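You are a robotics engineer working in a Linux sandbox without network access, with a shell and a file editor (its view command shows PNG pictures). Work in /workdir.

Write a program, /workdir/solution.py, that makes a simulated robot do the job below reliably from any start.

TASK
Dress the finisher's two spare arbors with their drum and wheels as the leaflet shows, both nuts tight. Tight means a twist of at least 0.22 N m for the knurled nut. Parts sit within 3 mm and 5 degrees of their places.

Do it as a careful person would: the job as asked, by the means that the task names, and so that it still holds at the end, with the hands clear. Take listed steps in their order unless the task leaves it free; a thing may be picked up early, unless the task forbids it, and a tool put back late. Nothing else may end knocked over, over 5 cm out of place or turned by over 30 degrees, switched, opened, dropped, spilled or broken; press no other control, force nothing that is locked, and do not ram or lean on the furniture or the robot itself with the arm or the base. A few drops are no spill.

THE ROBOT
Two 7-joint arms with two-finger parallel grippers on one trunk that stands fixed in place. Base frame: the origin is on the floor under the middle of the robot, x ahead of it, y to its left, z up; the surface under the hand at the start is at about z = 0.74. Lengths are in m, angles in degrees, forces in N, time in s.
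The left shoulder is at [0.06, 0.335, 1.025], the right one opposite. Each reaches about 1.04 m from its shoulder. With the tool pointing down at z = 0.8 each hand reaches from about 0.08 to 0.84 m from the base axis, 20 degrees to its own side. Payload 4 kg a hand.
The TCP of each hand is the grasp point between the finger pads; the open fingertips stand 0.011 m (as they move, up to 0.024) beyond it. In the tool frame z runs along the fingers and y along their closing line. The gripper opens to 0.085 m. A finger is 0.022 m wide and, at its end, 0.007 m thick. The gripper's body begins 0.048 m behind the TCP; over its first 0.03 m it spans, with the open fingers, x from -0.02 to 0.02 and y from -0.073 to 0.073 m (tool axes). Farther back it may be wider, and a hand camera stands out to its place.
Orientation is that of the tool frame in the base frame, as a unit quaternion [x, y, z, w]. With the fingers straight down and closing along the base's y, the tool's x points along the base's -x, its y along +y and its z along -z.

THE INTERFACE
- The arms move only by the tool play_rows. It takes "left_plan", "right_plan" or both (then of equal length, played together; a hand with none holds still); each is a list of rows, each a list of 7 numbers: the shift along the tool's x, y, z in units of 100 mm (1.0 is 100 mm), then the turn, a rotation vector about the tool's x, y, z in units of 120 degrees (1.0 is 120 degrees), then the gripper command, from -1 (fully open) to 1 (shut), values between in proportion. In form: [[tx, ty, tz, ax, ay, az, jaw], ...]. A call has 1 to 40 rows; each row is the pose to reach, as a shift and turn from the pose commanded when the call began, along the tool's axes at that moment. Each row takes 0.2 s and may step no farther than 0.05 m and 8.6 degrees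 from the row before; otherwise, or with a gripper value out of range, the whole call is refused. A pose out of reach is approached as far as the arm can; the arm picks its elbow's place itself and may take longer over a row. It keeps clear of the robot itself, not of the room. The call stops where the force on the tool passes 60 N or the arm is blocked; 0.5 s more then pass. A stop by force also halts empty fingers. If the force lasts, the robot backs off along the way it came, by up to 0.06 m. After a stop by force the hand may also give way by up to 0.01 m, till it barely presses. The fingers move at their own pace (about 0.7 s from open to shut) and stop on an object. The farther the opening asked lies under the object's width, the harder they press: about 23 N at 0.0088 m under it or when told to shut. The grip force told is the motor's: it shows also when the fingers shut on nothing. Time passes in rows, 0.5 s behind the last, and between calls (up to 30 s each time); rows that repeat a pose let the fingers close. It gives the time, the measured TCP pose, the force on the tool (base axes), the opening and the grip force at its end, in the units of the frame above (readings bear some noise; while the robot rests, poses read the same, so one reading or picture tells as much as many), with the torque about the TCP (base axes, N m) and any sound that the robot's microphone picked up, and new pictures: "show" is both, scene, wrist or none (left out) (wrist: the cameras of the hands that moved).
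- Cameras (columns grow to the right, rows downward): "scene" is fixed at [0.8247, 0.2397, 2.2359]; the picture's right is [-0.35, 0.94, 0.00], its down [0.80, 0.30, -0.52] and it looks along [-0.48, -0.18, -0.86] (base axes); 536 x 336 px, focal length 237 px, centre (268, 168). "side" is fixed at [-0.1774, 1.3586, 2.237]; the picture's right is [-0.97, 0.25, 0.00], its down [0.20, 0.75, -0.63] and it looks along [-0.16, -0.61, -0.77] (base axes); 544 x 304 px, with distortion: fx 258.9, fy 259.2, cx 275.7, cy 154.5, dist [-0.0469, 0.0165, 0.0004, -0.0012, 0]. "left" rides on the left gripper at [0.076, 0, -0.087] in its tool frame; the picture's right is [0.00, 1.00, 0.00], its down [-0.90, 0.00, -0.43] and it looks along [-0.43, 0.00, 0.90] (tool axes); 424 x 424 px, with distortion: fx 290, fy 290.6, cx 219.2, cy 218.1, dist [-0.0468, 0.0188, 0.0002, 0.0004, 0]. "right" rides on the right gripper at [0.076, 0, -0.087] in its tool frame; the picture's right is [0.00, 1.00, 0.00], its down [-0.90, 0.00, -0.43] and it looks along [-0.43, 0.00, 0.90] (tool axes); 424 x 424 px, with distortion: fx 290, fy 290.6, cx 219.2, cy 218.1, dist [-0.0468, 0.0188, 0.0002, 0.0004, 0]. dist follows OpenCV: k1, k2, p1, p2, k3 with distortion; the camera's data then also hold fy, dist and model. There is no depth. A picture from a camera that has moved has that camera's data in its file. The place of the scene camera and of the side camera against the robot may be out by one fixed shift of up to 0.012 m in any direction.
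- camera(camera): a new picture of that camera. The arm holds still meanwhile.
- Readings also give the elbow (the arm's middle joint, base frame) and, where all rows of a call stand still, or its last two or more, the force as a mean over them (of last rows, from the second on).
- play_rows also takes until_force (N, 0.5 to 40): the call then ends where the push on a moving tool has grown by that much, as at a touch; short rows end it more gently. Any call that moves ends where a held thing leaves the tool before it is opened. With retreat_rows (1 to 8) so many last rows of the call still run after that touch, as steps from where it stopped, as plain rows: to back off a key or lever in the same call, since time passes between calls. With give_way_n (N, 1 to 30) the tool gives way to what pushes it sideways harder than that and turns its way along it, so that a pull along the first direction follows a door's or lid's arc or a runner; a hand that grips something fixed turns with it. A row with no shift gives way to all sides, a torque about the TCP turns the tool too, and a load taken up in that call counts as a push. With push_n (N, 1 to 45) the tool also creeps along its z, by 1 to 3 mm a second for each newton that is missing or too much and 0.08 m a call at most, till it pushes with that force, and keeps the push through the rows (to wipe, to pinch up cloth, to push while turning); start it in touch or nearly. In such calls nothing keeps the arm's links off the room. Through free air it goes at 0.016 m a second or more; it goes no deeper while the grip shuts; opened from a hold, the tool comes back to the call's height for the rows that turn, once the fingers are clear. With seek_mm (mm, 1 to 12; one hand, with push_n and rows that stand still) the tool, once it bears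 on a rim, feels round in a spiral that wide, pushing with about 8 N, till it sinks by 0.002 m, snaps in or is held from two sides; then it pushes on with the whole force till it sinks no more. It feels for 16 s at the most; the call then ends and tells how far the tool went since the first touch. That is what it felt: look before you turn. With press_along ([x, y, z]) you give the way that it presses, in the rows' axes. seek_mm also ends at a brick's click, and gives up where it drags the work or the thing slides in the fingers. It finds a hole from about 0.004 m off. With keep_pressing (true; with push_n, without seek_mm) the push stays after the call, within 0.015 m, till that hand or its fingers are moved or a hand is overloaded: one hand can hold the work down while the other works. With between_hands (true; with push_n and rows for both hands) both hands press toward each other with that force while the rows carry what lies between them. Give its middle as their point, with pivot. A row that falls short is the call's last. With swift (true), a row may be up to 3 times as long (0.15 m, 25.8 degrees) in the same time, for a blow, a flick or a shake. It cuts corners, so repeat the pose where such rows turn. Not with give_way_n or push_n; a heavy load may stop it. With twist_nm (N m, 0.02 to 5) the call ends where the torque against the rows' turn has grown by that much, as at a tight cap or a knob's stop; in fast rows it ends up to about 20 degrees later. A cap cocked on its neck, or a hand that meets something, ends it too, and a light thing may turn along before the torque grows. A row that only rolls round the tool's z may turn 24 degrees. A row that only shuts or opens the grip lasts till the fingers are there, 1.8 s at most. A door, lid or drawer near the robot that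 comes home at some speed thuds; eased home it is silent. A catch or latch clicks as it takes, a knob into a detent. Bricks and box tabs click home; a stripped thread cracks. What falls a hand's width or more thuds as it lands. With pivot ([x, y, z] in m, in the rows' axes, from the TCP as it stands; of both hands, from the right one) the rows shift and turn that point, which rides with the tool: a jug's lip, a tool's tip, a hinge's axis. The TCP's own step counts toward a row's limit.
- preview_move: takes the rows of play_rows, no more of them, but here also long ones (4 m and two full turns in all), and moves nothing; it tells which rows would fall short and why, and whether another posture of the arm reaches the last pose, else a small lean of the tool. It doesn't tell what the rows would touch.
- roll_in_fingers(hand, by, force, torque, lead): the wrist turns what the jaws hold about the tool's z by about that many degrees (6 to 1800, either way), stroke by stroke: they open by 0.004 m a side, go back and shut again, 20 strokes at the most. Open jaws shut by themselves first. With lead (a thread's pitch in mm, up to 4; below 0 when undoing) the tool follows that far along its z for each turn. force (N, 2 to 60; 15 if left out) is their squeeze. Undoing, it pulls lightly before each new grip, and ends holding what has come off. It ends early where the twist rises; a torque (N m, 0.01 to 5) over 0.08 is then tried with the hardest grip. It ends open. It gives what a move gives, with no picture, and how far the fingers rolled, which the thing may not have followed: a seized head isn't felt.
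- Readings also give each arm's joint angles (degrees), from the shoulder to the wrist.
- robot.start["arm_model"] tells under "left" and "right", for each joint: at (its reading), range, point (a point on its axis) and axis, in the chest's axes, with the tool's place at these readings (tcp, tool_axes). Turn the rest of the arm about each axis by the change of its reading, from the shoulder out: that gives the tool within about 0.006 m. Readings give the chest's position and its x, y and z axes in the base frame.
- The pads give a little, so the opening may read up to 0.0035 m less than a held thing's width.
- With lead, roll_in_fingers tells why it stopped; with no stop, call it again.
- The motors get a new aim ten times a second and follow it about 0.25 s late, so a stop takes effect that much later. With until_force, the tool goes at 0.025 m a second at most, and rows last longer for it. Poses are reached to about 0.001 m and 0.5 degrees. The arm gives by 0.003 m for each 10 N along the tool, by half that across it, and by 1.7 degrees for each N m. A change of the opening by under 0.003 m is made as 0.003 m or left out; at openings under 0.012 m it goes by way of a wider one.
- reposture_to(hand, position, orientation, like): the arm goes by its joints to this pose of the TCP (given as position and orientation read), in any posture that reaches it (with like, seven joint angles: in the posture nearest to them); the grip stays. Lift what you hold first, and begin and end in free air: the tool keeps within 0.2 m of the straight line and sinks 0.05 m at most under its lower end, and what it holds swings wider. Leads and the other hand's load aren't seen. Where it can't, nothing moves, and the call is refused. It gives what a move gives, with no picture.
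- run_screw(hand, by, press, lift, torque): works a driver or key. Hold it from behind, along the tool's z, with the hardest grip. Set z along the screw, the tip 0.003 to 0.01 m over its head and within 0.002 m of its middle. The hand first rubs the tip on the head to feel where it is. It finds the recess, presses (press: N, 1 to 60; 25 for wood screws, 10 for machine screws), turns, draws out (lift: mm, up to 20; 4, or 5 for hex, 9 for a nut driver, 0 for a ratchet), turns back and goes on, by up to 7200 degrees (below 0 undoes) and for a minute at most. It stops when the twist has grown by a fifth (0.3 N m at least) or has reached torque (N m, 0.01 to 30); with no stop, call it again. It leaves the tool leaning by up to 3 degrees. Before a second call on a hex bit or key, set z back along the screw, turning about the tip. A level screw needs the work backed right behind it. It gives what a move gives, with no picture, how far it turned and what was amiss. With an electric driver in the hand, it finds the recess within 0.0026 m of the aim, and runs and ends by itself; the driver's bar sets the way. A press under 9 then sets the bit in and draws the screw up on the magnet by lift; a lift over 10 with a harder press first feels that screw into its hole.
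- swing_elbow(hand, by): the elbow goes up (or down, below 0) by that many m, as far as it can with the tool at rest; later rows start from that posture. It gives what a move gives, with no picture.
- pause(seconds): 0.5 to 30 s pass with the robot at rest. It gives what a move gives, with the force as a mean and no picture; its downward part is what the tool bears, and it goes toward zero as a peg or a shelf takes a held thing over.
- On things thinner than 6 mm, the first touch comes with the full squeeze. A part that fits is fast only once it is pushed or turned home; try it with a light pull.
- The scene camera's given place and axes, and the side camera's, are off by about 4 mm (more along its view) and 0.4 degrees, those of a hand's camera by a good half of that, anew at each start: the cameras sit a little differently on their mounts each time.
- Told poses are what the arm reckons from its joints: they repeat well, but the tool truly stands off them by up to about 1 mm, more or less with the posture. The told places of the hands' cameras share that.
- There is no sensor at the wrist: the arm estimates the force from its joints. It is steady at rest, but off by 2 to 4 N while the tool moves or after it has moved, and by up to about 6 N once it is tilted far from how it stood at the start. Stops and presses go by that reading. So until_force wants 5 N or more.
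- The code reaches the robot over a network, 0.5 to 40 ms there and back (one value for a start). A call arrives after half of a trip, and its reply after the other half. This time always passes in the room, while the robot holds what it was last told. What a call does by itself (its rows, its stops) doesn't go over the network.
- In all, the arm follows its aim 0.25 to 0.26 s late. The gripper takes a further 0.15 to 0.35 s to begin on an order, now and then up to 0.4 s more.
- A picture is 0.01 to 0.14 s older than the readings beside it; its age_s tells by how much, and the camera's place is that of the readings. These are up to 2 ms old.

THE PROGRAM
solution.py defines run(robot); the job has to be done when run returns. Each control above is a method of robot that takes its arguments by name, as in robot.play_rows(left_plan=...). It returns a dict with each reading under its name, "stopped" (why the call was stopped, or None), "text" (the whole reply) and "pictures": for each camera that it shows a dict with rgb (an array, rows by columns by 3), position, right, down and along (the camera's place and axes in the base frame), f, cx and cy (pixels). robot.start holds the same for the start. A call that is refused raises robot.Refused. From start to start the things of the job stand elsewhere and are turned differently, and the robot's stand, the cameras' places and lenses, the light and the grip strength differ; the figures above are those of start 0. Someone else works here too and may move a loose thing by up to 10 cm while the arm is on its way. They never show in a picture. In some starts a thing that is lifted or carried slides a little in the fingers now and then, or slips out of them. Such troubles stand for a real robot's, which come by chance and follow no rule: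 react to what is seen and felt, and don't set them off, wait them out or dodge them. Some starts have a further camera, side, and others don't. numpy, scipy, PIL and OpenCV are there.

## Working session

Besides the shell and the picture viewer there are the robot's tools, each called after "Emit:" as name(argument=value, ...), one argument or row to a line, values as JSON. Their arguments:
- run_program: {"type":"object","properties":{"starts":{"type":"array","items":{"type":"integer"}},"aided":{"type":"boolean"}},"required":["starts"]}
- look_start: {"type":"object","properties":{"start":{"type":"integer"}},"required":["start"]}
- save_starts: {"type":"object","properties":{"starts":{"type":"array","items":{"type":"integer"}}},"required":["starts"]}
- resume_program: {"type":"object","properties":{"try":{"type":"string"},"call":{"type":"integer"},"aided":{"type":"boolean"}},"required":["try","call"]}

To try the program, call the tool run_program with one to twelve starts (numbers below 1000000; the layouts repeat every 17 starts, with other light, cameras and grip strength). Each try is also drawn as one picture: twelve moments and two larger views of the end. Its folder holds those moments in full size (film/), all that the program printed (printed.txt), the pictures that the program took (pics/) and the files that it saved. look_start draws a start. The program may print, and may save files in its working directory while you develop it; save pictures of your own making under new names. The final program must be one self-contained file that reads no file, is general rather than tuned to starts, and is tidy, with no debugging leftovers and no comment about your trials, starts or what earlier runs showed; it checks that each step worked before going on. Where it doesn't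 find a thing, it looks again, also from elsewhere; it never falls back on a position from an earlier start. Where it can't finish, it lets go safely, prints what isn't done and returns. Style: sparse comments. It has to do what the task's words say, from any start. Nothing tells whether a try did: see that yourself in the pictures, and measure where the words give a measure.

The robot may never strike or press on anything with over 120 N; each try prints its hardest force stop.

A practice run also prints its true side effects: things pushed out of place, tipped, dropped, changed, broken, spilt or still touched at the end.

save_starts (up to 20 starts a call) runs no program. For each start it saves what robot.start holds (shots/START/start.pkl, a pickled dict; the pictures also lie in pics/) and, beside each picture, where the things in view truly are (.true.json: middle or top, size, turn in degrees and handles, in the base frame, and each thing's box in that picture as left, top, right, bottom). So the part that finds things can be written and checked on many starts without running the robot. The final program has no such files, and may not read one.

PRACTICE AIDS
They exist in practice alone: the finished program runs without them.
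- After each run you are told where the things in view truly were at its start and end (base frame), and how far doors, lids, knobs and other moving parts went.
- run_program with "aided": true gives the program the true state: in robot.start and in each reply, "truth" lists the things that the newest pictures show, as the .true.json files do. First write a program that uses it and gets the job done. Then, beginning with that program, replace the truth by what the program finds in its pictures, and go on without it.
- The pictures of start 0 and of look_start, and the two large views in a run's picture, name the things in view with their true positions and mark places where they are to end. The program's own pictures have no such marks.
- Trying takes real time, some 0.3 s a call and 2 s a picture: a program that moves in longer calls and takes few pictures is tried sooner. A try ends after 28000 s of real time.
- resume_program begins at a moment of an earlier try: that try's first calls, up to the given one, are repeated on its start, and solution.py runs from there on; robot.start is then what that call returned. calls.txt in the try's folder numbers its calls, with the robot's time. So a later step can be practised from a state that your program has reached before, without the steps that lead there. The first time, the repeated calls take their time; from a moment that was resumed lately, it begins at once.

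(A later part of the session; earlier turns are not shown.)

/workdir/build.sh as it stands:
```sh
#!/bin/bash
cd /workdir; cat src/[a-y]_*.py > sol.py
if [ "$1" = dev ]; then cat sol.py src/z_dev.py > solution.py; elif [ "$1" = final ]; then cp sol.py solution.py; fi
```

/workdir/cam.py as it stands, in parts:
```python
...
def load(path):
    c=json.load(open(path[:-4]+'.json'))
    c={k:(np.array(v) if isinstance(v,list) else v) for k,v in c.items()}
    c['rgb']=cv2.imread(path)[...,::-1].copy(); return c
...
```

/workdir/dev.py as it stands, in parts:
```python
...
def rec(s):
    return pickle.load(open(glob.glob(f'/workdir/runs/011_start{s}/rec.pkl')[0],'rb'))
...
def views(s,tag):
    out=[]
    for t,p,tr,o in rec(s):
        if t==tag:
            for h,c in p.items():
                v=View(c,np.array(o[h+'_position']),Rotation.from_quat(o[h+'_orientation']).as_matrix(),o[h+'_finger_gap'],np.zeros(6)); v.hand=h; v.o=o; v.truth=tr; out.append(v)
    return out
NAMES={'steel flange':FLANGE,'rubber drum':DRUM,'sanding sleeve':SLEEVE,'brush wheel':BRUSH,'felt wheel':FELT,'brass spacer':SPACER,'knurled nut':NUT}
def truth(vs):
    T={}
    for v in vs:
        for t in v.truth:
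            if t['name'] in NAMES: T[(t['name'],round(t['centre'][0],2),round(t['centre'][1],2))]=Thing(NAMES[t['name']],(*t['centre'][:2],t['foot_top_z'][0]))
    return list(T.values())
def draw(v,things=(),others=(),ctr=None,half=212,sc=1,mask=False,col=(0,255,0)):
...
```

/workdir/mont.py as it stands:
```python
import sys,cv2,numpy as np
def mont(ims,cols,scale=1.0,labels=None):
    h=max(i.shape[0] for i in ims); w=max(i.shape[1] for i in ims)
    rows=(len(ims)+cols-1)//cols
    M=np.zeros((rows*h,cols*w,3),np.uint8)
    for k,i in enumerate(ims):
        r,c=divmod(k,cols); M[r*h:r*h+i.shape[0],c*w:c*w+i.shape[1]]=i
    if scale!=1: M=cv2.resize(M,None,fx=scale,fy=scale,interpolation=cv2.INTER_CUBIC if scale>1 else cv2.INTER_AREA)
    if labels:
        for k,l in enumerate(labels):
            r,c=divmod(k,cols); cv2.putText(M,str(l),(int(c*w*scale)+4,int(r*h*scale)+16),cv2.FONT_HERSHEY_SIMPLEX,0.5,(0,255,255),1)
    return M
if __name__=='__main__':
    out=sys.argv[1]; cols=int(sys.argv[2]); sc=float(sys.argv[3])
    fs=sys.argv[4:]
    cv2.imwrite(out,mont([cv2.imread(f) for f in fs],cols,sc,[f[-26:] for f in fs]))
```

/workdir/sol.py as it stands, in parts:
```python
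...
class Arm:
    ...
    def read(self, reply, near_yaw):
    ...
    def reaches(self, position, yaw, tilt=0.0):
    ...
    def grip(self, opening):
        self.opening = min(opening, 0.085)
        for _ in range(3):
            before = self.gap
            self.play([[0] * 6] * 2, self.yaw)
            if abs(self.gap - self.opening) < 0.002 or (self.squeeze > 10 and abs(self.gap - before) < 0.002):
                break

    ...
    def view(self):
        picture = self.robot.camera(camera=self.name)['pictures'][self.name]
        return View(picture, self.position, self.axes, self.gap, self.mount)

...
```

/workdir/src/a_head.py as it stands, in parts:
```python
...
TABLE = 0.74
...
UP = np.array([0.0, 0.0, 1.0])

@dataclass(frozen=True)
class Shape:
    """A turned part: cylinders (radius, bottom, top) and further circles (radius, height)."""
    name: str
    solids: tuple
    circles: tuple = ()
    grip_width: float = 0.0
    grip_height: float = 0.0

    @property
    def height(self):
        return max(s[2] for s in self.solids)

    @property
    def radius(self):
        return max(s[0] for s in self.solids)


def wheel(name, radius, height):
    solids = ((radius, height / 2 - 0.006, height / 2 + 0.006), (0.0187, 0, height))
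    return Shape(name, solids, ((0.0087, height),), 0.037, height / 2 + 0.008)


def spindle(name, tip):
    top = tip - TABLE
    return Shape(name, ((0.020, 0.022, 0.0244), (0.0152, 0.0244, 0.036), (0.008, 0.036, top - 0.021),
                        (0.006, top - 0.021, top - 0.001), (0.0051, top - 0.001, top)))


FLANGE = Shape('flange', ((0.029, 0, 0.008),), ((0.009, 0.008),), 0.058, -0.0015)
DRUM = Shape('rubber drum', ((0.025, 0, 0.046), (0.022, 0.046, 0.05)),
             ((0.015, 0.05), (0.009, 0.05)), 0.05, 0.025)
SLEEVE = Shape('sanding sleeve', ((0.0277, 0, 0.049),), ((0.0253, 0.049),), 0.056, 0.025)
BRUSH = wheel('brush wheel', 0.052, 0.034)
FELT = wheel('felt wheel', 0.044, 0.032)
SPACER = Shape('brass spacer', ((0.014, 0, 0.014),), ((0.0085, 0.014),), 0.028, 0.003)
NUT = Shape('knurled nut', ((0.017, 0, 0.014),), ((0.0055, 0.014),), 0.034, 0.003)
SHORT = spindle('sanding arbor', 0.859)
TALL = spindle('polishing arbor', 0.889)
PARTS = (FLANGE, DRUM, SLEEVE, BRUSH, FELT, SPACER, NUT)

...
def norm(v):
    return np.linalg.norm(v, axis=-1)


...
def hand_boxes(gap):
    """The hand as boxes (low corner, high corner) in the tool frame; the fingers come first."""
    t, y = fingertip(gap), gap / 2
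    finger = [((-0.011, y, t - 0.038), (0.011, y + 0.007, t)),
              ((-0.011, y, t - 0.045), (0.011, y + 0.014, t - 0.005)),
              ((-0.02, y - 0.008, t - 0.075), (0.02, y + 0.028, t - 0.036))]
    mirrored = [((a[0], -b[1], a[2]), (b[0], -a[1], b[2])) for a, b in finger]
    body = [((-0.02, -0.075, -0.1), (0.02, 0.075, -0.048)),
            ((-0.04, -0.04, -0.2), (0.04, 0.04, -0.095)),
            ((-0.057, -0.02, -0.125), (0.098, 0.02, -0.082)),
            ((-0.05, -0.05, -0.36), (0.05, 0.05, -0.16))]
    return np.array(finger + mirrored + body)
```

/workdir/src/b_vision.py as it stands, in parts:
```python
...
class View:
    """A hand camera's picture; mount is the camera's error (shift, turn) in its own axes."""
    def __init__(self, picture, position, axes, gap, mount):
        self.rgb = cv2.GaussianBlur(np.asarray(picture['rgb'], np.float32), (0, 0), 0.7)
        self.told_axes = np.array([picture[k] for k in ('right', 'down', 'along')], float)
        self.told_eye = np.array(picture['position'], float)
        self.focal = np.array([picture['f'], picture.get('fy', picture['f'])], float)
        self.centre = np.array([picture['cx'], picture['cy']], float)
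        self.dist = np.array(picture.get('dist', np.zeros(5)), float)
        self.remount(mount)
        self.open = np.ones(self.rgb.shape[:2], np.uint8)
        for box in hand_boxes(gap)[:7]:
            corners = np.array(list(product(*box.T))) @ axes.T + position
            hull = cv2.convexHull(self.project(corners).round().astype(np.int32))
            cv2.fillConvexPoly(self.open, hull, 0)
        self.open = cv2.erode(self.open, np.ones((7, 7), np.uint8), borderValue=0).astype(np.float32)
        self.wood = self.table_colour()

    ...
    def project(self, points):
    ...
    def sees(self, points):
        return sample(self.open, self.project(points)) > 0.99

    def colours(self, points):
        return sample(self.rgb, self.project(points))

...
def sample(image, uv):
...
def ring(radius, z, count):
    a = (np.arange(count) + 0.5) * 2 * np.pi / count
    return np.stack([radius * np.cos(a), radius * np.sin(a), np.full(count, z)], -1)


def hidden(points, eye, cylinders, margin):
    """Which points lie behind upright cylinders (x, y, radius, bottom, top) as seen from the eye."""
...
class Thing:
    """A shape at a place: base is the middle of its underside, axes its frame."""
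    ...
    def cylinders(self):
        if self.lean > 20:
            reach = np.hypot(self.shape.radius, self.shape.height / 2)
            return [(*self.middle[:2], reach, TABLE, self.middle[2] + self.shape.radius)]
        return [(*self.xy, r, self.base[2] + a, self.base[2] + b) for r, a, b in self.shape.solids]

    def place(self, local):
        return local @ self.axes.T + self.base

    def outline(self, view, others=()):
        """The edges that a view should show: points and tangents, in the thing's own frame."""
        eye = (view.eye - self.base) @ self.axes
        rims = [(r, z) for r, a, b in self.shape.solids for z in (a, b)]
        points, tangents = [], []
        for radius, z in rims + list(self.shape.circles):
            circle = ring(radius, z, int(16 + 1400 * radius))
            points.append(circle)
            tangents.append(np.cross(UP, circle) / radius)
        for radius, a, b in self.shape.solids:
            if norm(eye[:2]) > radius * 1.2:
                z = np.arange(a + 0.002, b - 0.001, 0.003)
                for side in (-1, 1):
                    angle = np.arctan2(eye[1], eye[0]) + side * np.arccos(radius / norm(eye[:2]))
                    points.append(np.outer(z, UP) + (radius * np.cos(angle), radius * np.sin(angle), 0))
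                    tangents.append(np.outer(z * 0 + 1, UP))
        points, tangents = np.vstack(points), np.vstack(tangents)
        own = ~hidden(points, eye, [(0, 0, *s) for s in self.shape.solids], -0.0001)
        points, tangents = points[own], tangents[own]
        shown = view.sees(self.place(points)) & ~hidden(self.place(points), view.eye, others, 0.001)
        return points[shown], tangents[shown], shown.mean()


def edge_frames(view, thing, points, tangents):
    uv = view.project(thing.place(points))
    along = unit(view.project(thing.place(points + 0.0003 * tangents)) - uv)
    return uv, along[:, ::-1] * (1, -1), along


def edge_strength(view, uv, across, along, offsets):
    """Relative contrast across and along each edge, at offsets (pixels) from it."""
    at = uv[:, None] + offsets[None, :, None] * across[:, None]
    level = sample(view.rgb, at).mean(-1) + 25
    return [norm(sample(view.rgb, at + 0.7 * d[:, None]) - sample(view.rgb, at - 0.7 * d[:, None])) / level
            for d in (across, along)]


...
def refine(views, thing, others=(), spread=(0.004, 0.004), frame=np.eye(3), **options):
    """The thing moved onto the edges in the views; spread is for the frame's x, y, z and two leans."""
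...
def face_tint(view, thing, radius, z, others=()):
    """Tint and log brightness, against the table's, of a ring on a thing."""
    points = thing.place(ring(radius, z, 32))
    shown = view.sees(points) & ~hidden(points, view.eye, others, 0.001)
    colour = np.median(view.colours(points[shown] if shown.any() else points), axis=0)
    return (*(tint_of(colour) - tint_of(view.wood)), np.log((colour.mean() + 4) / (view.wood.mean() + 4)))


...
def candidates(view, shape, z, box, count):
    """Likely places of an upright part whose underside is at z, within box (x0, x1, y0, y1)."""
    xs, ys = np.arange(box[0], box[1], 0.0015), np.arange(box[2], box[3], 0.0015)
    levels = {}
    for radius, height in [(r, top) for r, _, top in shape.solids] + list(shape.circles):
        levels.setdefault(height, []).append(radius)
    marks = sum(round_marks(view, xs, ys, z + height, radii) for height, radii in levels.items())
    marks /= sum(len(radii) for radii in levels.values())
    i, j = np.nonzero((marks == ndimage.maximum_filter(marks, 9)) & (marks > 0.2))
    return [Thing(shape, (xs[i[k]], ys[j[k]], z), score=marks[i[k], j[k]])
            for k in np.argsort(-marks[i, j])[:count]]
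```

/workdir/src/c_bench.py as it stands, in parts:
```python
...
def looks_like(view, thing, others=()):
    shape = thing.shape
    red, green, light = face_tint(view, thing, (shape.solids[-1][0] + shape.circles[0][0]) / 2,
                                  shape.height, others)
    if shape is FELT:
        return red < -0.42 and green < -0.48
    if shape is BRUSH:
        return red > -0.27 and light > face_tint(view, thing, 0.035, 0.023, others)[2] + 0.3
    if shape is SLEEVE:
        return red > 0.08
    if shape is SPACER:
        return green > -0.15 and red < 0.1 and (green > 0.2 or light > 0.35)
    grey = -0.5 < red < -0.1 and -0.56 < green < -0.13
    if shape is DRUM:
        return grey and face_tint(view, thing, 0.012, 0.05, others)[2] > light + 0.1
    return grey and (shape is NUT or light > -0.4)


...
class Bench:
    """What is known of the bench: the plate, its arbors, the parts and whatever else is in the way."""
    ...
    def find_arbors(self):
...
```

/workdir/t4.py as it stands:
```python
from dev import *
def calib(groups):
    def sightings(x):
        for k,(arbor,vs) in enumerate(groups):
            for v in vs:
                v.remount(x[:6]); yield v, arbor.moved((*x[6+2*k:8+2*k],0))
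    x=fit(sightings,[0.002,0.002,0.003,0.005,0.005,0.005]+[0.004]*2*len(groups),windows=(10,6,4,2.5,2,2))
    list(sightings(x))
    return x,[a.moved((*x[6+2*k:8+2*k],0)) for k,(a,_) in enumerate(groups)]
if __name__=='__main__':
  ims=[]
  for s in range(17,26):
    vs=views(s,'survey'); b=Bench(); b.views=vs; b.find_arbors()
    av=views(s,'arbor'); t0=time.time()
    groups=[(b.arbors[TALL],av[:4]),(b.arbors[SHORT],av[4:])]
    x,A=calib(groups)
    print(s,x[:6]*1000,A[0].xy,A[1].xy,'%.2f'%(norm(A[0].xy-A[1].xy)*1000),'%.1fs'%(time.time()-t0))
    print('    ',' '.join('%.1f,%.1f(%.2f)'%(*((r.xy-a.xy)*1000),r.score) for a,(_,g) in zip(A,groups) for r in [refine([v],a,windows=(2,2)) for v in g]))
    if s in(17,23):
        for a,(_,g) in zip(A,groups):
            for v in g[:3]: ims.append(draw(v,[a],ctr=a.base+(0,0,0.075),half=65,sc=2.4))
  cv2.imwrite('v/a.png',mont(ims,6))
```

```bash
cd /workdir && cut -c1-190 runs/012_start17/log.txt
```

```text
   58 #34 fetch flange [ 0.6851 -0.056   0.756 ] right -156 0 0.0107
   76 #42 pregrasp 0.78 [-1.0178 -0.1431  0.    ]
   84 #49 load True [ 0.6056 -0.0335  0.8707] 0.4882387420213695 | est-true [-0.4 -0.5  0.7] tilt 1
   89 #52 down 0.0008 [ 0.6048 -0.0335  0.7966] None
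   92 #55 seated flange 0.9 [-0.1825  0.4863 -1.8611] 0.3
   92 #55 fetch flange [ 0.6861 -0.1457  0.756 ] right -203 0 0.0107
  102 #63 pregrasp 0.78 [-1.0773  0.1826  0.    ]
  110 #70 load True [ 0.6062 -0.1666  0.9018] -0.08748601225979853 | est-true [-0.8  0.4 -0.2] tilt 0
  116 #73 down 0.0006 [ 0.6051 -0.1661  0.8258] None
  119 #76 seated flange 0.92 [ 0.1033  0.1626 -1.9739] 0.3
  119 #76 fetch rubber drum [ 0.4484 -0.0654  0.74  ] right -145 0 0.0601
  129 #84 pregrasp 0.46 [-0.5942 -0.1334  0.    ]
  137 #91 load True [ 0.6    -0.0338  0.8688] 3.2242266831810977 | est-true [-4.7  0.3 -2.2] tilt 0
  141 #94 down 0.072 [ 0.6058 -0.034   0.856 ] stopped in row 4 (right hand): the force on the tool changed by as much as was asked; the commanded pose now lies on the row's line, as far alo
  149 #95   ! play_rows stopped in row 3 (right hand): it sank and bears again, or is held from two sides; the commanded pose is now the measured one {}
  149 #95 seek [ 0.601  -0.0342  0.8326] t: 149.4 | left_position: [0.36, 0.4195, 1.08] | left_orientation: [1.0, 0.0, 0.001, -0.002] | left_wrist_force: [0.0, 0.0, 0.2] | left_mean force: [
  152 #99 load True [ 0.6086 -0.0342  0.8769] 6.912499451032246 | est-true [ 1.2 -0.2  2.5] tilt 10
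  156 #102 down 0.0591 [ 0.6049 -0.0342  0.8431] stopped in row 7 (right hand): the force on the tool changed by as much as was asked; the commanded pose now lies on the row's line, as far a
  163 #103   ! play_rows stopped in row 3 (right hand): it sank and bears again, or is held from two sides; the commanded pose is now the measured one {}
  163 #103 seek [ 0.6026 -0.034   0.8321] t: 163.2 | left_position: [0.36, 0.4196, 1.08] | left_orientation: [1.0, 0.0, 0.001, -0.002] | left_wrist_force: [-0.7, -1.1, 1.4] | left_mean force
  166 #107 load True [ 0.6072 -0.034   0.8708] 2.5357747832523114 | est-true [1.4 0.1 2.5] tilt 8
  171 #110 down 0.0338 [ 0.6045 -0.0346  0.8178] stopped in row 12 (right hand): the force on the tool changed by as much as was asked; the commanded pose now lies on the row's line, as far 
  192 #111 seek [ 0.6049 -0.0344  0.7863] t: 192.4 | left_position: [0.3596, 0.4196, 1.0801] | left_orientation: [1.0, 0.0, 0.001, -0.002] | left_wrist_force: [1.6, -0.9, 0.2] | left_mean fo
  205 #120 fetch rubber drum [0.36 0.01 0.74] right -131 0 0.0875
  213 #127 pregrasp 0.41 [-0.7567 -0.3774  0.    ]
  222 #134 load True [ 0.6038 -0.0341  0.8706] 0.6082817096460649 | est-true [-2.  -0.1 -0.4] tilt 0
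  226 #137 down 0.0551 [ 0.6046 -0.034   0.8391] stopped in row 8 (right hand): the force on the tool changed by as much as was asked; the commanded pose now lies on the row's line, as far a
  232 #138   ! play_rows stopped in row 3 (right hand): it sank and bears again, or is held from two sides; the commanded pose is now the measured one {}
  232 #138 seek [ 0.6033 -0.0341  0.7836] t: 231.9 | left_position: [0.36, 0.4195, 1.08] | left_orientation: [1.0, 0.0, 0.001, -0.002] | left_wrist_force: [0.8, -1.0, -0.2] | left_mean force
  235 #141 seated rubber drum 0.73 [ 0.1822 -0.3898  2.4456] 1.2
  240 #143 seated rubber drum 0.66 [ 0.1643 -0.574   1.704 ] 0.6
  240 #143 fetch sanding sleeve [0.4621 0.1384 0.74  ] right -130 0 0.122
  251 #151 pregrasp 0.54 [ 0.0382 -0.3758  0.    ]
  260 #158 load True [ 0.6047 -0.0346  0.8701] -0.44085229045774965 | est-true [-0.8  0.3 -1.4] tilt 1
  264 #161 down 0.046 [ 0.6062 -0.0343  0.83  ] stopped in row 10 (right hand): the force on the tool changed by as much as was asked; the commanded pose now lies on the row's line, as far a
  273 #162   ! play_rows stopped in row 3 (right hand): it sank and bears again, or is held from two sides; the commanded pose is now the measured one {}
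  273 #162 seek [ 0.6045 -0.0349  0.7828] t: 273.2 | left_position: [0.36, 0.4195, 1.08] | left_orientation: [1.0, 0.0, 0.001, -0.002] | left_wrist_force: [0.4, -2.2, -0.7] | left_mean force
  276 #165 seated sanding sleeve 0.88 [-0.3177 -0.7994  0.4502] 0.4
  276 #165 fetch brush wheel [ 0.4753 -0.3351  0.74  ] right -180 0 0.1365
  287 #173 pregrasp 0.58 [-0.3659 -0.0551  0.    ]
  295 #180 load True [ 0.6054 -0.1656  0.9022] 0.4081613197267933 | est-true [ 0.7 -0.7  2.2] tilt 1
  302 #183 down 0.0006 [ 0.6053 -0.166   0.7988] None
  305 #186 seated brush wheel 0.83 [0.5752 0.1582 0.6715] 0.7
  305 #186 fetch brass spacer [0.5916 0.1025 0.74  ] right -141 0 0.0359
  316 #194 pregrasp 0.88 [-0.4992 -0.3646  0.    ]
  326 #201 load True [ 0.6064 -0.1658  0.9003] -0.11684250158116445 | est-true [1.3 0.2 3.3] tilt 0
  332 #204 down 0.0033 [ 0.6061 -0.1661  0.821 ] None
  340 #205   ! play_rows stopped in row 3 (right hand): it sank and bears again, or is held from two sides; the commanded pose is now the measured one {}
  340 #205 seek [ 0.6068 -0.1654  0.8208] t: 340.4 | left_position: [0.36, 0.4196, 1.0799] | left_orientation: [1.0, 0.0, 0.001, -0.002] | left_wrist_force: [0.1, 0.1, 1.0] | left_mean force
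  344 #209 load True [ 0.6053 -0.1654  0.9002] -0.25619542157443675 | est-true [1.3 0.5 2.2] tilt 1
  349 #211 down 0.0026 [ 0.6056 -0.1662  0.8205] None
  366 #212 seek [ 0.6065 -0.1664  0.8197] t: 365.9 | left_position: [0.3598, 0.4197, 1.08] | left_orientation: [1.0, 0.0, 0.001, -0.002] | left_wrist_force: [0.4, -0.2, 0.4] | left_mean forc
  369 #215 seated brass spacer 0.68 [-0.0804 -0.4079 -0.2868] 0.2
  369 #215 fetch felt wheel [ 0.693  -0.4136  0.74  ] right -187 0 0.0892
  380 #223 pregrasp 0.62 [ 0.1473 -0.5515  0.    ]
  387 #230 load True [ 0.6054 -0.1657  0.9035] -0.017533190115753945 | est-true [1.5 0.2 1.5] tilt 1
  393 #233 down 0.0022 [ 0.6055 -0.1657  0.834 ] None
  407 #234   ! play_rows stopped in row 3 (right hand): it sank and bears again, or is held from two sides; the commanded pose is now the measured one {}
  407 #234 seek [ 0.6059 -0.1658  0.8341] t: 407.0 | left_position: [0.36, 0.4195, 1.0799] | left_orientation: [1.0, 0.0, 0.001, -0.002] | left_wrist_force: [0.7, 0.2, -0.9] | left_mean forc
  410 #238 load True [ 0.6056 -0.1658  0.9016] -0.7976471107307687 | est-true [1.4 0.2 1.6] tilt 1
  416 #241 down 0.0029 [ 0.6067 -0.1664  0.8344] None
  426 #242   ! play_rows stopped in row 3 (right hand): it sank and bears again, or is held from two sides; the commanded pose is now the measured one {}
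  426 #242 seek [ 0.607  -0.1665  0.8343] t: 426.1 | left_position: [0.36, 0.4194, 1.08] | left_orientation: [1.0, 0.0, 0.001, -0.002] | left_wrist_force: [0.7, -0.3, -0.6] | left_mean force
  429 #246 load True [ 0.6046 -0.1665  0.9019] -0.05181231916638375 | est-true [ 1.4 -0.6  1.9] tilt 1
  435 #249 down 0.0025 [ 0.6059 -0.1667  0.8343] None
  442 #250   ! play_rows stopped in row 3 (right hand): it sank and bears again, or is held from two sides; the commanded pose is now the measured one {}
  442 #250 seek [ 0.606  -0.1658  0.8345] t: 442.0 | left_position: [0.36, 0.4196, 1.0799] | left_orientation: [1.0, 0.0, 0.001, -0.002] | left_wrist_force: [2.3, -0.6, -0.3] | left_mean for
  454 #259 fetch felt wheel [0.37  0.045 0.74 ] right -129 0 0.1434
  462 #266 pregrasp 0.68 [ 0.5899 -0.183   0.    ]
  473 #273 load True [ 0.6057 -0.1666  0.9036] -0.2400081544560184 | est-true [1.5 0.3 2.6] tilt 1
  478 #276 down 0.0023 [ 0.6059 -0.1661  0.8342] None
  495 #277 seek [ 0.6065 -0.166   0.8337] t: 494.9 | left_position: [0.3597, 0.4198, 1.08] | left_orientation: [1.0, 0.0, 0.001, -0.002] | left_wrist_force: [1.2, 0.5, -3.1] | left_mean forc
  498 #280 seated felt wheel 0.88 [ 1.6757 -0.2689  2.0187] 0.2
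  503 #282 seated felt wheel 0.79 [-0.084   0.099   0.3874] 0.9
  503 #282 fetch flange [0.6837 0.0358 0.756 ] left 94 0 0.0116
  537 #300 pregrasp 0.74 [-0.3656  0.5115  0.    ]
  541 #303   ! play_rows stopped in row 4 (left hand): the held thing left the tool; the commanded pose is now the measured one {}
  541 #303 LOST stopped in row 4 (left hand): the held thing left the tool; the commanded pose is now the measured one [0.6838 0.0349 0.8743]
  541 #303 fetch flange [0.6838 0.0349 0.74  ] left 84 0 0.0112
  550 #310 pregrasp 0.22 [ 2.5701 -0.9028  0.    ]
  550 #310 fetch flange [ 0.6874 -0.2357  0.756 ] right -181 0 0.0107
  566 #319 pregrasp 0.82 [-1.0622 -0.1493  0.    ]
  574 #326 load True [ 0.6052 -0.0333  0.8716] -0.11585800265151305 | est-true [-0.8 -0.3  0.6] tilt 0
  578 #329 down 0.0004 [ 0.6052 -0.0339  0.8343] None
  581 #332 seated flange 0.89 [-0.2896  0.0175 -1.2716] 0.3
  581 #332 fetch flange [0.6851 0.0408 0.74  ] left 85 0 0.0075
  597 #341 pregrasp 0.22 [1.9409 0.0007 0.    ]
  597 #341 fetch flange [0.685  0.0401 0.74  ] left 85 0 0.0081
  608 #349 pregrasp 0.23 [ 2.5931 -0.3735  0.    ]
  608 #349 fetch flange [0.6851 0.0399 0.74  ] left 85 0 0.0081
  619 #357 pregrasp 0.25 [1.7075 0.3928 0.    ]
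  623 #360 fetch flange [0.6848 0.04   0.74  ] left 85 0 0.0082
  633 #367 pregrasp 0.22 [ 2.3107 -0.198   0.    ]
  633 #367 fetch flange [0.6857 0.0401 0.74  ] left 85 0 0.0076
  645 #375 pregrasp 0.24 [ 2.5334 -0.6029  0.    ]
  645 #375 fetch flange [0.6857 0.0399 0.74  ] left 85 0 0.0077
  656 #383 pregrasp 0.24 [ 1.5111 -0.1772  0.    ]
  656 #383 fetch flange [0.6857 0.0403 0.74  ] left 85 0 0.0075
  668 #391 pregrasp 0.24 [ 1.9699 -0.3847  0.    ]
  668 #391 fetch flange [0.6853 0.0403 0.74  ] left 85 0 0.0078
  679 #399 pregrasp 0.24 [ 2.1649 -0.3069  0.    ]
  679 #399 fetch flange [0.686  0.0401 0.74  ] left 85 0 0.0074
  690 #407 pregrasp 0.23 [1.3378 0.2451 0.    ]
  690 #407 fetch flange [0.6851 0.0401 0.74  ] left 85 0 0.008
  701 #415 pregrasp 0.23 [ 2.3824 -0.2059  0.    ]
```

```bash
cd /workdir && ls runs/012_start17/pics | sed -n '7,14p' && cat >> dev.py <<'EOF'
import os
from cam import load as _load
BYNAME={s.name:s for s in PARTS}
def runviews(d,who=None,final_mount=True):
    d=glob.glob(f'/workdir/runs/{d}*')[0]; R=pickle.load(open(d+'/rec.pkl','rb'))
    files={}
    for f in sorted(glob.glob(d+'/pics/*_left.png')+glob.glob(d+'/pics/*_right.png'))[2:]: files[len(files)]=f
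    out=[]
    for k,r in enumerate(R['rec']):
        if who and r['who'] not in who: continue
        c=_load(files[k]); assert norm(c['position']-r['eye'])<0.001,(k,files[k])
        v=View(c,r['position'],r['axes'],r['gap'],R['mounts'][r['hand']=='right']); v.r=r; v.truth=r['truth']; v.arbors=[Thing(s,b) for s,b in zip((SHORT,TALL),R['arbors'])]; v.file=files[k]
        v.load=r['load'] and Thing(BYNAME[r['load'][0]],r['position']+r['axes']@r['load'][1],r['axes']@r['load'][2])
        out.append(v)
    return out
def true_things(v):
    return [Thing(NAMES[t['name']],np.array(t['centre'])-(0,0,NAMES[t['name']].height/2),score=t['tilt']) for t in v.truth if t['name'] in NAMES]
def true_near(v,p): return min(true_things(v),key=lambda t:norm(t.middle-p))
EOF
python3 -c "
from dev import *
vs=runviews('012',['inspect_load']); ims=[]
for k in (0,2,6,7,8,9,10,11):
    v=vs[k]; t=true_near(v,v.load.middle); ims.append(draw(v,[t],ctr=t.middle,half=140 if t.shape.radius>0.04 else 110,sc=2.1*(110/140 if t.shape.radius>0.04 else 1),mask=True))
cv2.imwrite('v/a.png',mont(ims,4))
"
```

```text
000_side.json
000_side.png
007_left.json
007_left.png
010_left.json
010_left.png
013_right.json
013_right.png
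```

View /workdir/v/a.png

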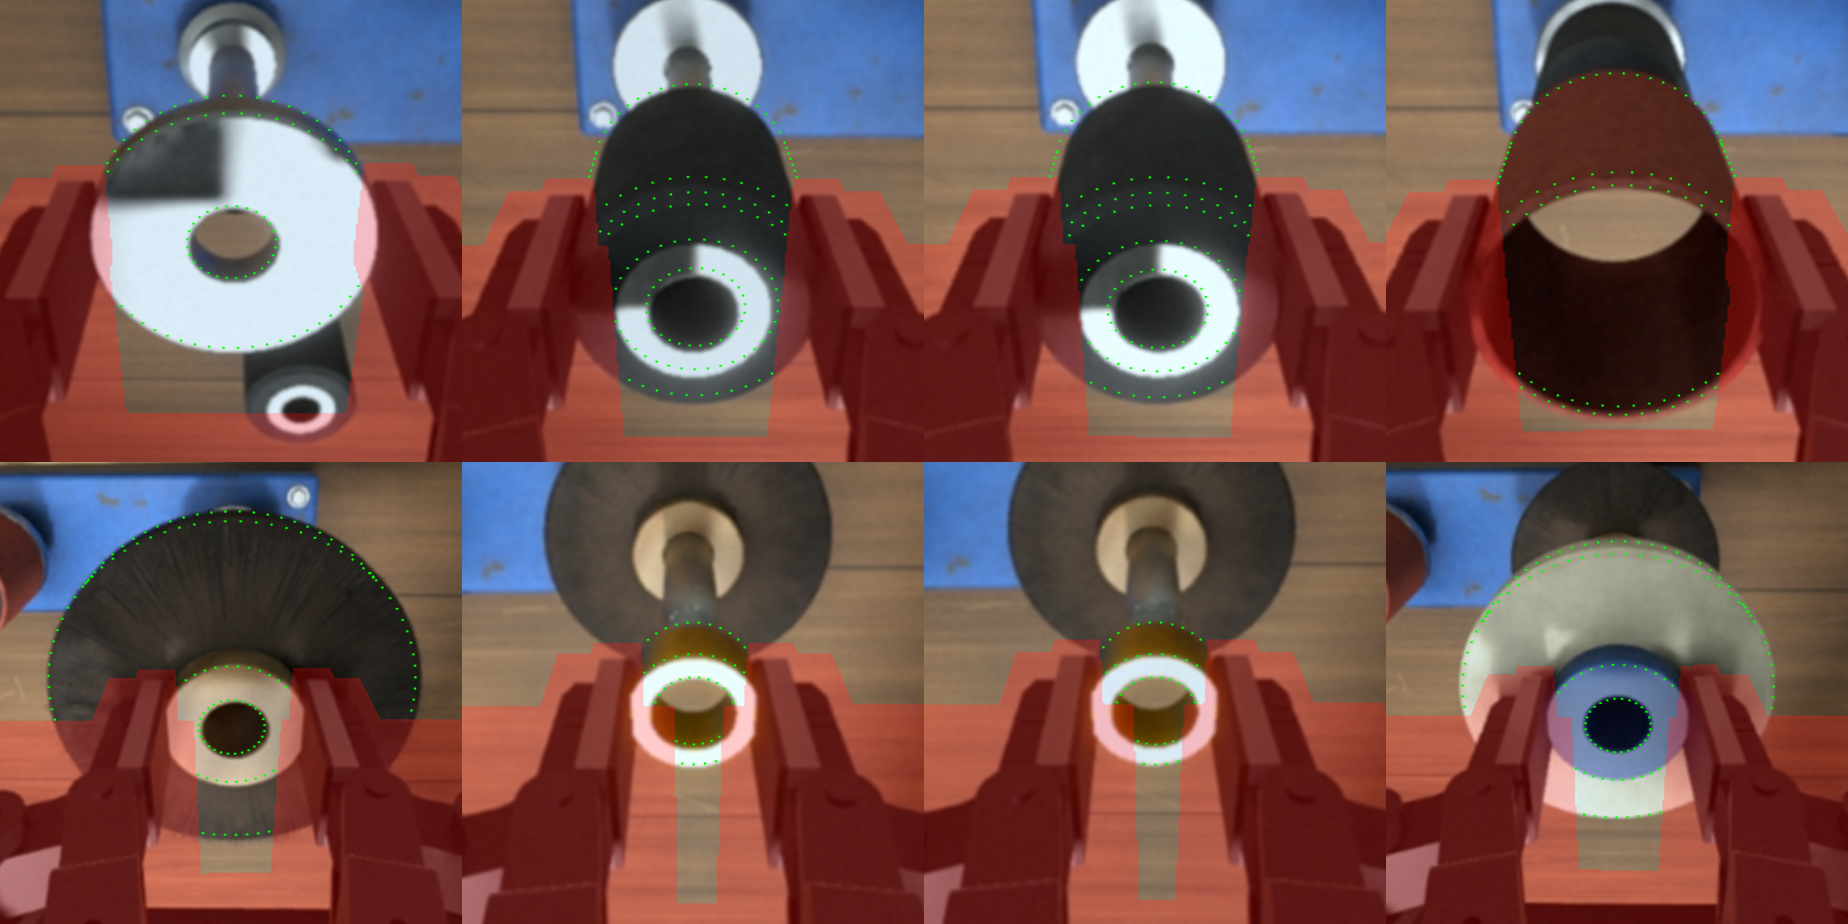

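```bash
cd /workdir && python3 - <<'EOF'
s=open('src/b_vision.py').read()
s=s.replace('''        self.open = np.ones(self.rgb.shape[:2], np.uint8)
        for box in hand_boxes(gap)[:7]:
''','''        self.tool = position, axes
        self.hand = hand_boxes(gap + 0.003)[:7]
        self.open = np.ones(self.rgb.shape[:2], np.uint8)
        for box in self.hand:
''')
s=s.replace('''    def colours(self, points):''','''    def reaches(self, points):
        """Like sees, but also for points between the fingers."""
        position, axes = self.tool
        start = (points - position) @ axes
        ray = (self.eye - position) @ axes - start
        ends = (self.hand[:, :, None] - start) / np.where(np.abs(ray) < 1e-9, 1e-9, ray)
        blocked = np.maximum(ends.min(1).max(-1), 0) < np.minimum(ends.max(1).min(-1), 1)
        uv = self.project(points)
        return ~blocked.any(0) & ((uv > 4) & (uv < np.array(self.open.shape[::-1]) - 5)).all(1)

    def colours(self, points):''')
s=s.replace("shown = view.sees(self.place(points)) & ~hidden","shown = view.reaches(self.place(points)) & ~hidden")
s=s.replace("np.ones((7, 7), np.uint8), borderValue=0","np.ones((9, 9), np.uint8), borderValue=0")
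open('src/b_vision.py','w').write(s)
s=open('src/a_head.py').read()
s=s.replace("((-0.02, y - 0.008, t - 0.075), (0.02, y + 0.028, t - 0.036))","((-0.018, y + 0.002, t - 0.075), (0.018, y + 0.028, t - 0.037))")
s=s.replace("((-0.02, -0.075, -0.1), (0.02, 0.075, -0.048))","((-0.02, -0.075, -0.1), (0.02, 0.075, -0.048))")
open('src/a_head.py','w').write(s)
EOF
./build.sh; python3 -c "
from dev import *
vs=runviews('012',['pick','track','find_on']); ims=[]
for v in vs:
    if v.r['who']=='pick' and v.r['hand']=='right':
        t=true_near(v,v.r['position'])
        if t.shape in(DRUM,BRUSH,FELT,SLEEVE): 
            v.rgb=255*(v.rgb/255)**0.55
            h=int(t.shape.radius*2000+35 if t.shape.radius>0.04 else 105); ims.append(draw(v,[],ctr=t.middle,half=h,sc=300/h))
cv2.imwrite('v/a.png',mont([ims[i] for i in (0,3,4)],3))
"
```

```text
(no output)
```

View /workdir/v/a.png

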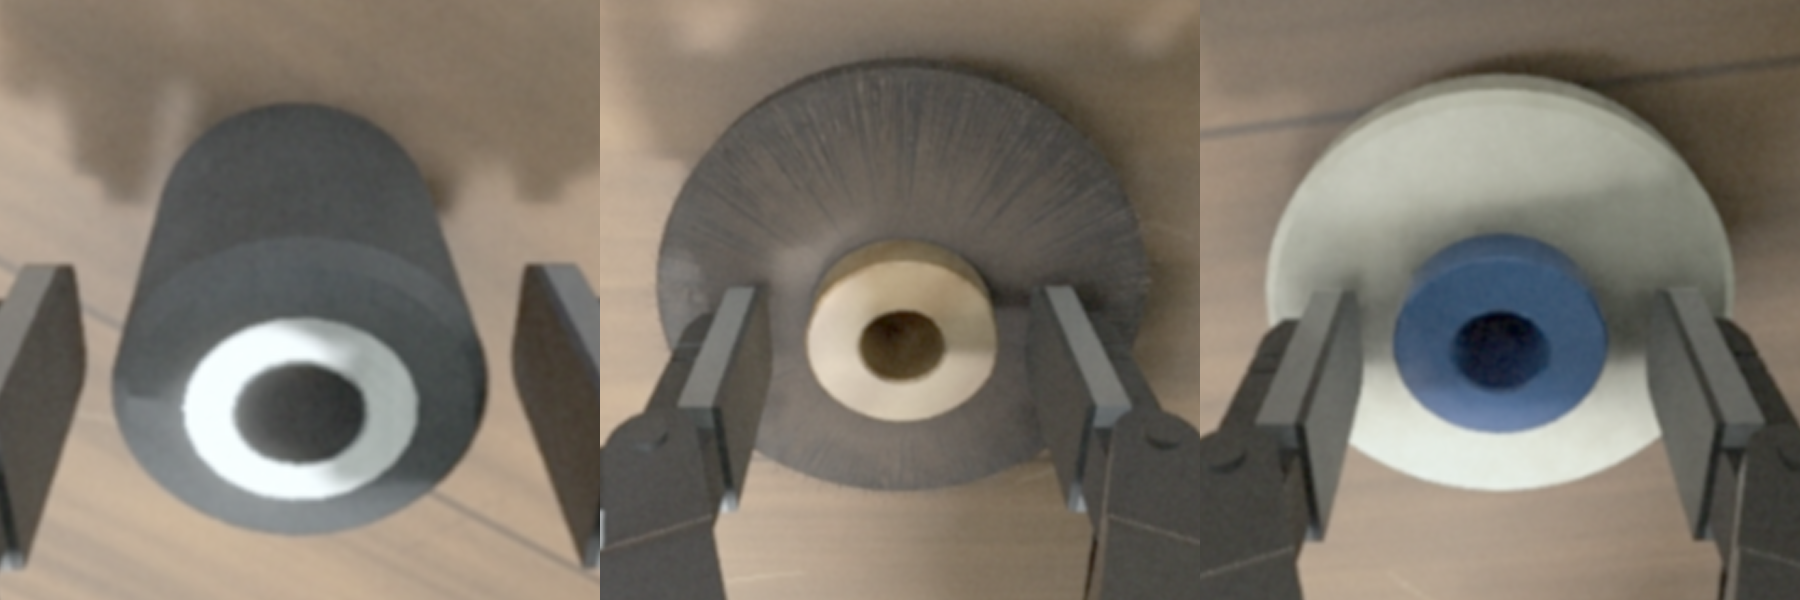

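```bash
cd /workdir && python3 - <<'EOF'
s=open('src/a_head.py').read()
a=s.index('@dataclass(frozen=True)'); b=s.index('PARTS = (')
s=s[:a]+'''@dataclass(frozen=True)
class Shape:
    """A turned part: cylinders (radius, bottom, top), visible circles (radius, height), and its grip."""
    name: str
    solids: tuple
    circles: tuple
    grip_width: float = 0.0
    grip_height: float = 0.0

    @property
    def height(self):
        return max(s[2] for s in self.solids)

    @property
    def radius(self):
        return max(s[0] for s in self.solids)


def washer(name, radius, bore, height, grip_height):
    return Shape(name, ((radius, 0, height),), ((bore, height), (radius, height), (radius, 0)),
                 2 * radius, grip_height)


def wheel(name, radius, height):
    low, high = height / 2 - 0.006, height / 2 + 0.006
    return Shape(name, ((radius, low, high), (0.019, 0, height)),
                 ((0.0086, height), (0.019, height), (0.019, high), (radius, high), (radius, low)),
                 0.038, high + 0.002)


def spindle(name, tip):
    top = tip - TABLE
    return Shape(name, ((0.02, 0.022, 0.0244), (0.0152, 0.0244, 0.036), (0.008, 0.036, top - 0.021),
                        (0.006, top - 0.021, top - 0.001)),
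                 ((0.0052, top), (0.008, 0.036), (0.0152, 0.036), (0.02, 0.0244), (0.02, 0.022)))


FLANGE = washer('flange', 0.029, 0.009, 0.008, -0.0015)
SLEEVE = washer('sanding sleeve', 0.0277, 0.0253, 0.049, 0.025)
SPACER = washer('brass spacer', 0.014, 0.0085, 0.014, 0.003)
NUT = washer('knurled nut', 0.017, 0.0055, 0.014, 0.003)
DRUM = Shape('rubber drum', ((0.0245, 0.002, 0.048), (0.015, 0, 0.05)),
             ((0.0087, 0.05), (0.015, 0.05), (0.0245, 0.048), (0.0245, 0.002)), 0.049, 0.025)
BRUSH = wheel('brush wheel', 0.052, 0.034)
FELT = wheel('felt wheel', 0.044, 0.032)
SHORT = spindle('sanding arbor', 0.859)
TALL = spindle('polishing arbor', 0.889)
'''+s[b:]
s=s.replace("return max(s[2] for s in self.solids)","return self.circles[0][1]")
open('src/a_head.py','w').write(s)
s=open('src/b_vision.py').read()
s=s.replace('''        rims = [(r, z) for r, a, b in self.shape.solids for z in (a, b)]
''','').replace("in rims + list(self.shape.circles):","in self.shape.circles:")
s=s.replace("level = sample(view.rgb, at).mean(-1) + 25","level = sample(view.rgb, at).mean((1, 2))[:, None] + 25")
s=s.replace('''    for radius, height in [(r, top) for r, _, top in shape.solids] + list(shape.circles):
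        levels.setdefault(height, []).append(radius)
''','''    for radius, height in shape.circles[:-1]:
        levels.setdefault(height, []).append(radius)
''')
open('src/b_vision.py','w').write(s)
s=open('src/c_bench.py').read()
s=s.replace('''face_tint(view, thing, (shape.solids[-1][0] + shape.circles[0][0]) / 2,
                                  shape.height, others)''','''face_tint(view, thing, (shape.circles[0][0] + shape.circles[1][0]) / 2,
                                  shape.height, others)''')
s=s.replace("return grey and face_tint(view, thing, 0.012, 0.05, others)[2] > light + 0.1","return grey and face_tint(view, thing, 0.0195, 0.05, others)[2] < light - 0.1")
open('src/c_bench.py','w').write(s)
EOF
./build.sh; cat > t7.py <<'EOF'
from dev import *
from t4 import calib
import sys
D={s:[] for s in PARTS}
for run in sys.argv[1:]:
  for v in runviews(run,['pick','track']):
    for t in true_things(v):
        if t.score<1 and t.base[2]<0.76 and norm(t.middle-v.eye)<0.22: D[t.shape].append((v,t,[c for a in v.arbors for c in a.cylinders()]))
for s in range(17,26):
    vs=views(s,'survey'); b=Bench(); b.views=vs; b.find_arbors(); av=views(s,'arbor')
    x,A=calib([(b.arbors[TALL],av[:4]),(b.arbors[SHORT],av[4:])]); T=truth(vs); b.loose=T
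    for t in T:
        for v in av:
            if norm(t.middle-v.eye)<0.3: D[t.shape].append((v,t,b.cylinders(t)))
for sh in PARTS:
    L=[(v,refine([v],t,o,windows=(4,2.5,2)),o) for v,t,o in D[sh] if t.outline(v,o)[2]>0.8]
    print(sh.name,len(L),'score',np.percentile([l[1].score for l in L],[0,10,50]).round(2))
    for r,z in sh.circles:
        out=[]
        for v,a,o in L:
            P=ring(r,z,64); T=np.cross(UP,P)/r
            ok=~hidden(P,v.eye-a.base,[(0,0,*c) for c in sh.solids],-0.0001)&v.reaches(a.place(P))&~hidden(a.place(P),v.eye,o,0.001)
            if not ok.any(): continue
            rad=0.0012*290/norm(a.base-v.eye)+0.5
            uv,ac,al=edge_frames(v,a,P[ok],T[ok]); off=np.arange(-rad,rad+.1,0.125)
            S,_=edge_strength(v,uv,ac,al,off); bi=S.argmax(1); good=(bi>0)&(bi<len(off)-1)&(S.max(1)>0.08)
            Jr=((v.project(a.place(P[ok]*(1+0.001/r,1+0.001/r,1)))-uv)*ac).sum(1); Jz=((v.project(a.place(P[ok]+(0,0,0.001)))-uv)*ac).sum(1)
            out+=list(np.stack([Jr,Jz,off[bi],good],1))
        out=np.array(out); fr=out[:,3].mean(); out=out[out[:,3]>0]; w=np.ones(len(out))
        for _ in range(10):
            c=np.linalg.lstsq(out[:,:2]*w[:,None],out[:,2]*w,rcond=None)[0]; e=out[:,2]-out[:,:2]@c; w=1/np.sqrt(1+(e/0.4)**2)
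        print('   r %.4f z %.4f -> %+.2f %+.2f  seen %.2f mad %.2f'%(r,z,c[0],c[1],fr,np.median(abs(e))))
EOF
python3 t7.py 012
```

```text
Traceback (most recent call last):
  File "/workdir/t7.py", line 10, in <module>
    vs=views(s,'survey'); b=Bench(); b.views=vs; b.find_arbors(); av=views(s,'arbor')
                                                 ~~~~~~~~~~~~~^^
  File "/workdir/sol.py", line 464, in find_arbors
    options.append([refine(self.views, Thing(shape, (*(middle + sign * half), TABLE)))
                    ~~~~~~^^^^^^^^^^^^^^^^^^^^^^^^^^^^^^^^^^^^^^^^^^^^^^^^^^^^^^^^^^^^
  File "/workdir/sol.py", line 346, in refine
    best = at(fit(lambda x: ((view, at(x)) for view in views), spread, others, **options))
              ~~~^^^^^^^^^^^^^^^^^^^^^^^^^^^^^^^^^^^^^^^^^^^^^^^^^^^^^^^^^^^^^^^^^^^^^^^^
  File "/workdir/sol.py", line 316, in fit
    points, tangents, _ = thing.outline(view, others)
                          ~~~~~~~~~~~~~^^^^^^^^^^^^^^
  File "/workdir/sol.py", line 277, in outline
    shown = view.reaches(self.place(points)) & ~hidden(self.place(points), view.eye, others, 0.001)
            ~~~~~~~~~~~~^^^^^^^^^^^^^^^^^^^^
  File "/workdir/sol.py", line 156, in reaches
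    ends = (self.hand[:, :, None] - start) / np.where(np.abs(ray) < 1e-9, 1e-9, ray)
            ~~~~~~~~~^^^^^^^^^^^^
TypeError: string indices must be integers, not 'tuple'
```

```bash
cd /workdir && sed -i 's/v.hand=h; //' dev.py && python3 t7.py 012
```

```text
flange 83 score [0.41 0.53 0.76]
   r 0.0090 z 0.0080 -> -0.08 +0.06  seen 0.99 mad 0.30
   r 0.0290 z 0.0080 -> -0.35 +0.27  seen 0.96 mad 0.45
   r 0.0290 z 0.0000 -> -0.67 -1.79  seen 0.43 mad 0.60
rubber drum 15 score [0.39 0.56 0.77]
   r 0.0087 z 0.0500 -> -0.33 +0.91  seen 0.94 mad 0.25
   r 0.0150 z 0.0500 -> +0.38 +0.88  seen 0.94 mad 0.19
   r 0.0245 z 0.0480 -> +0.72 +0.11  seen 0.85 mad 0.23
   r 0.0245 z 0.0020 -> +0.51 +0.52  seen 0.92 mad 0.21
sanding sleeve 17 score [0.56 0.73 0.79]
   r 0.0253 z 0.0490 -> +0.31 +1.29  seen 0.86 mad 0.20
   r 0.0277 z 0.0490 -> -0.31 -1.03  seen 0.66 mad 0.34
   r 0.0277 z 0.0000 -> +0.27 +0.55  seen 0.98 mad 0.20
brush wheel 7 score [0.53 0.66 0.76]
   r 0.0086 z 0.0340 -> -0.03 +0.26  seen 1.00 mad 0.19
   r 0.0190 z 0.0340 -> +0.06 +0.10  seen 1.00 mad 0.17
   r 0.0190 z 0.0230 -> -0.67 -0.85  seen 0.53 mad 0.60
   r 0.0520 z 0.0230 -> +0.34 +0.20  seen 0.85 mad 0.32
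   r 0.0520 z 0.0110 -> +0.65 +1.59  seen 0.73 mad 0.33
felt wheel 4 score [0.64 0.64 0.76]
   r 0.0086 z 0.0320 -> +0.13 +0.14  seen 0.99 mad 0.23
   r 0.0190 z 0.0320 -> +0.04 +0.22  seen 0.97 mad 0.30
   r 0.0190 z 0.0220 -> +0.10 +0.76  seen 0.93 mad 0.29
   r 0.0440 z 0.0220 -> +0.71 -0.55  seen 0.90 mad 0.31
   r 0.0440 z 0.0100 -> +0.25 +0.13  seen 0.90 mad 0.96
brass spacer 3 score [0.87 0.88 0.9 ]
   r 0.0085 z 0.0140 -> +0.47 +0.07  seen 1.00 mad 0.20
   r 0.0140 z 0.0140 -> -0.22 +0.10  seen 1.00 mad 0.21
   r 0.0140 z 0.0000 -> +0.03 -0.12  seen 0.83 mad 0.17
knurled nut 26 score [0.52 0.58 0.68]
   r 0.0055 z 0.0140 -> +0.73 -0.86  seen 0.65 mad 0.35
   r 0.0170 z 0.0140 -> -0.23 -0.59  seen 0.88 mad 0.38
   r 0.0170 z 0.0000 -> -0.29 -0.68  seen 0.86 mad 0.34
```

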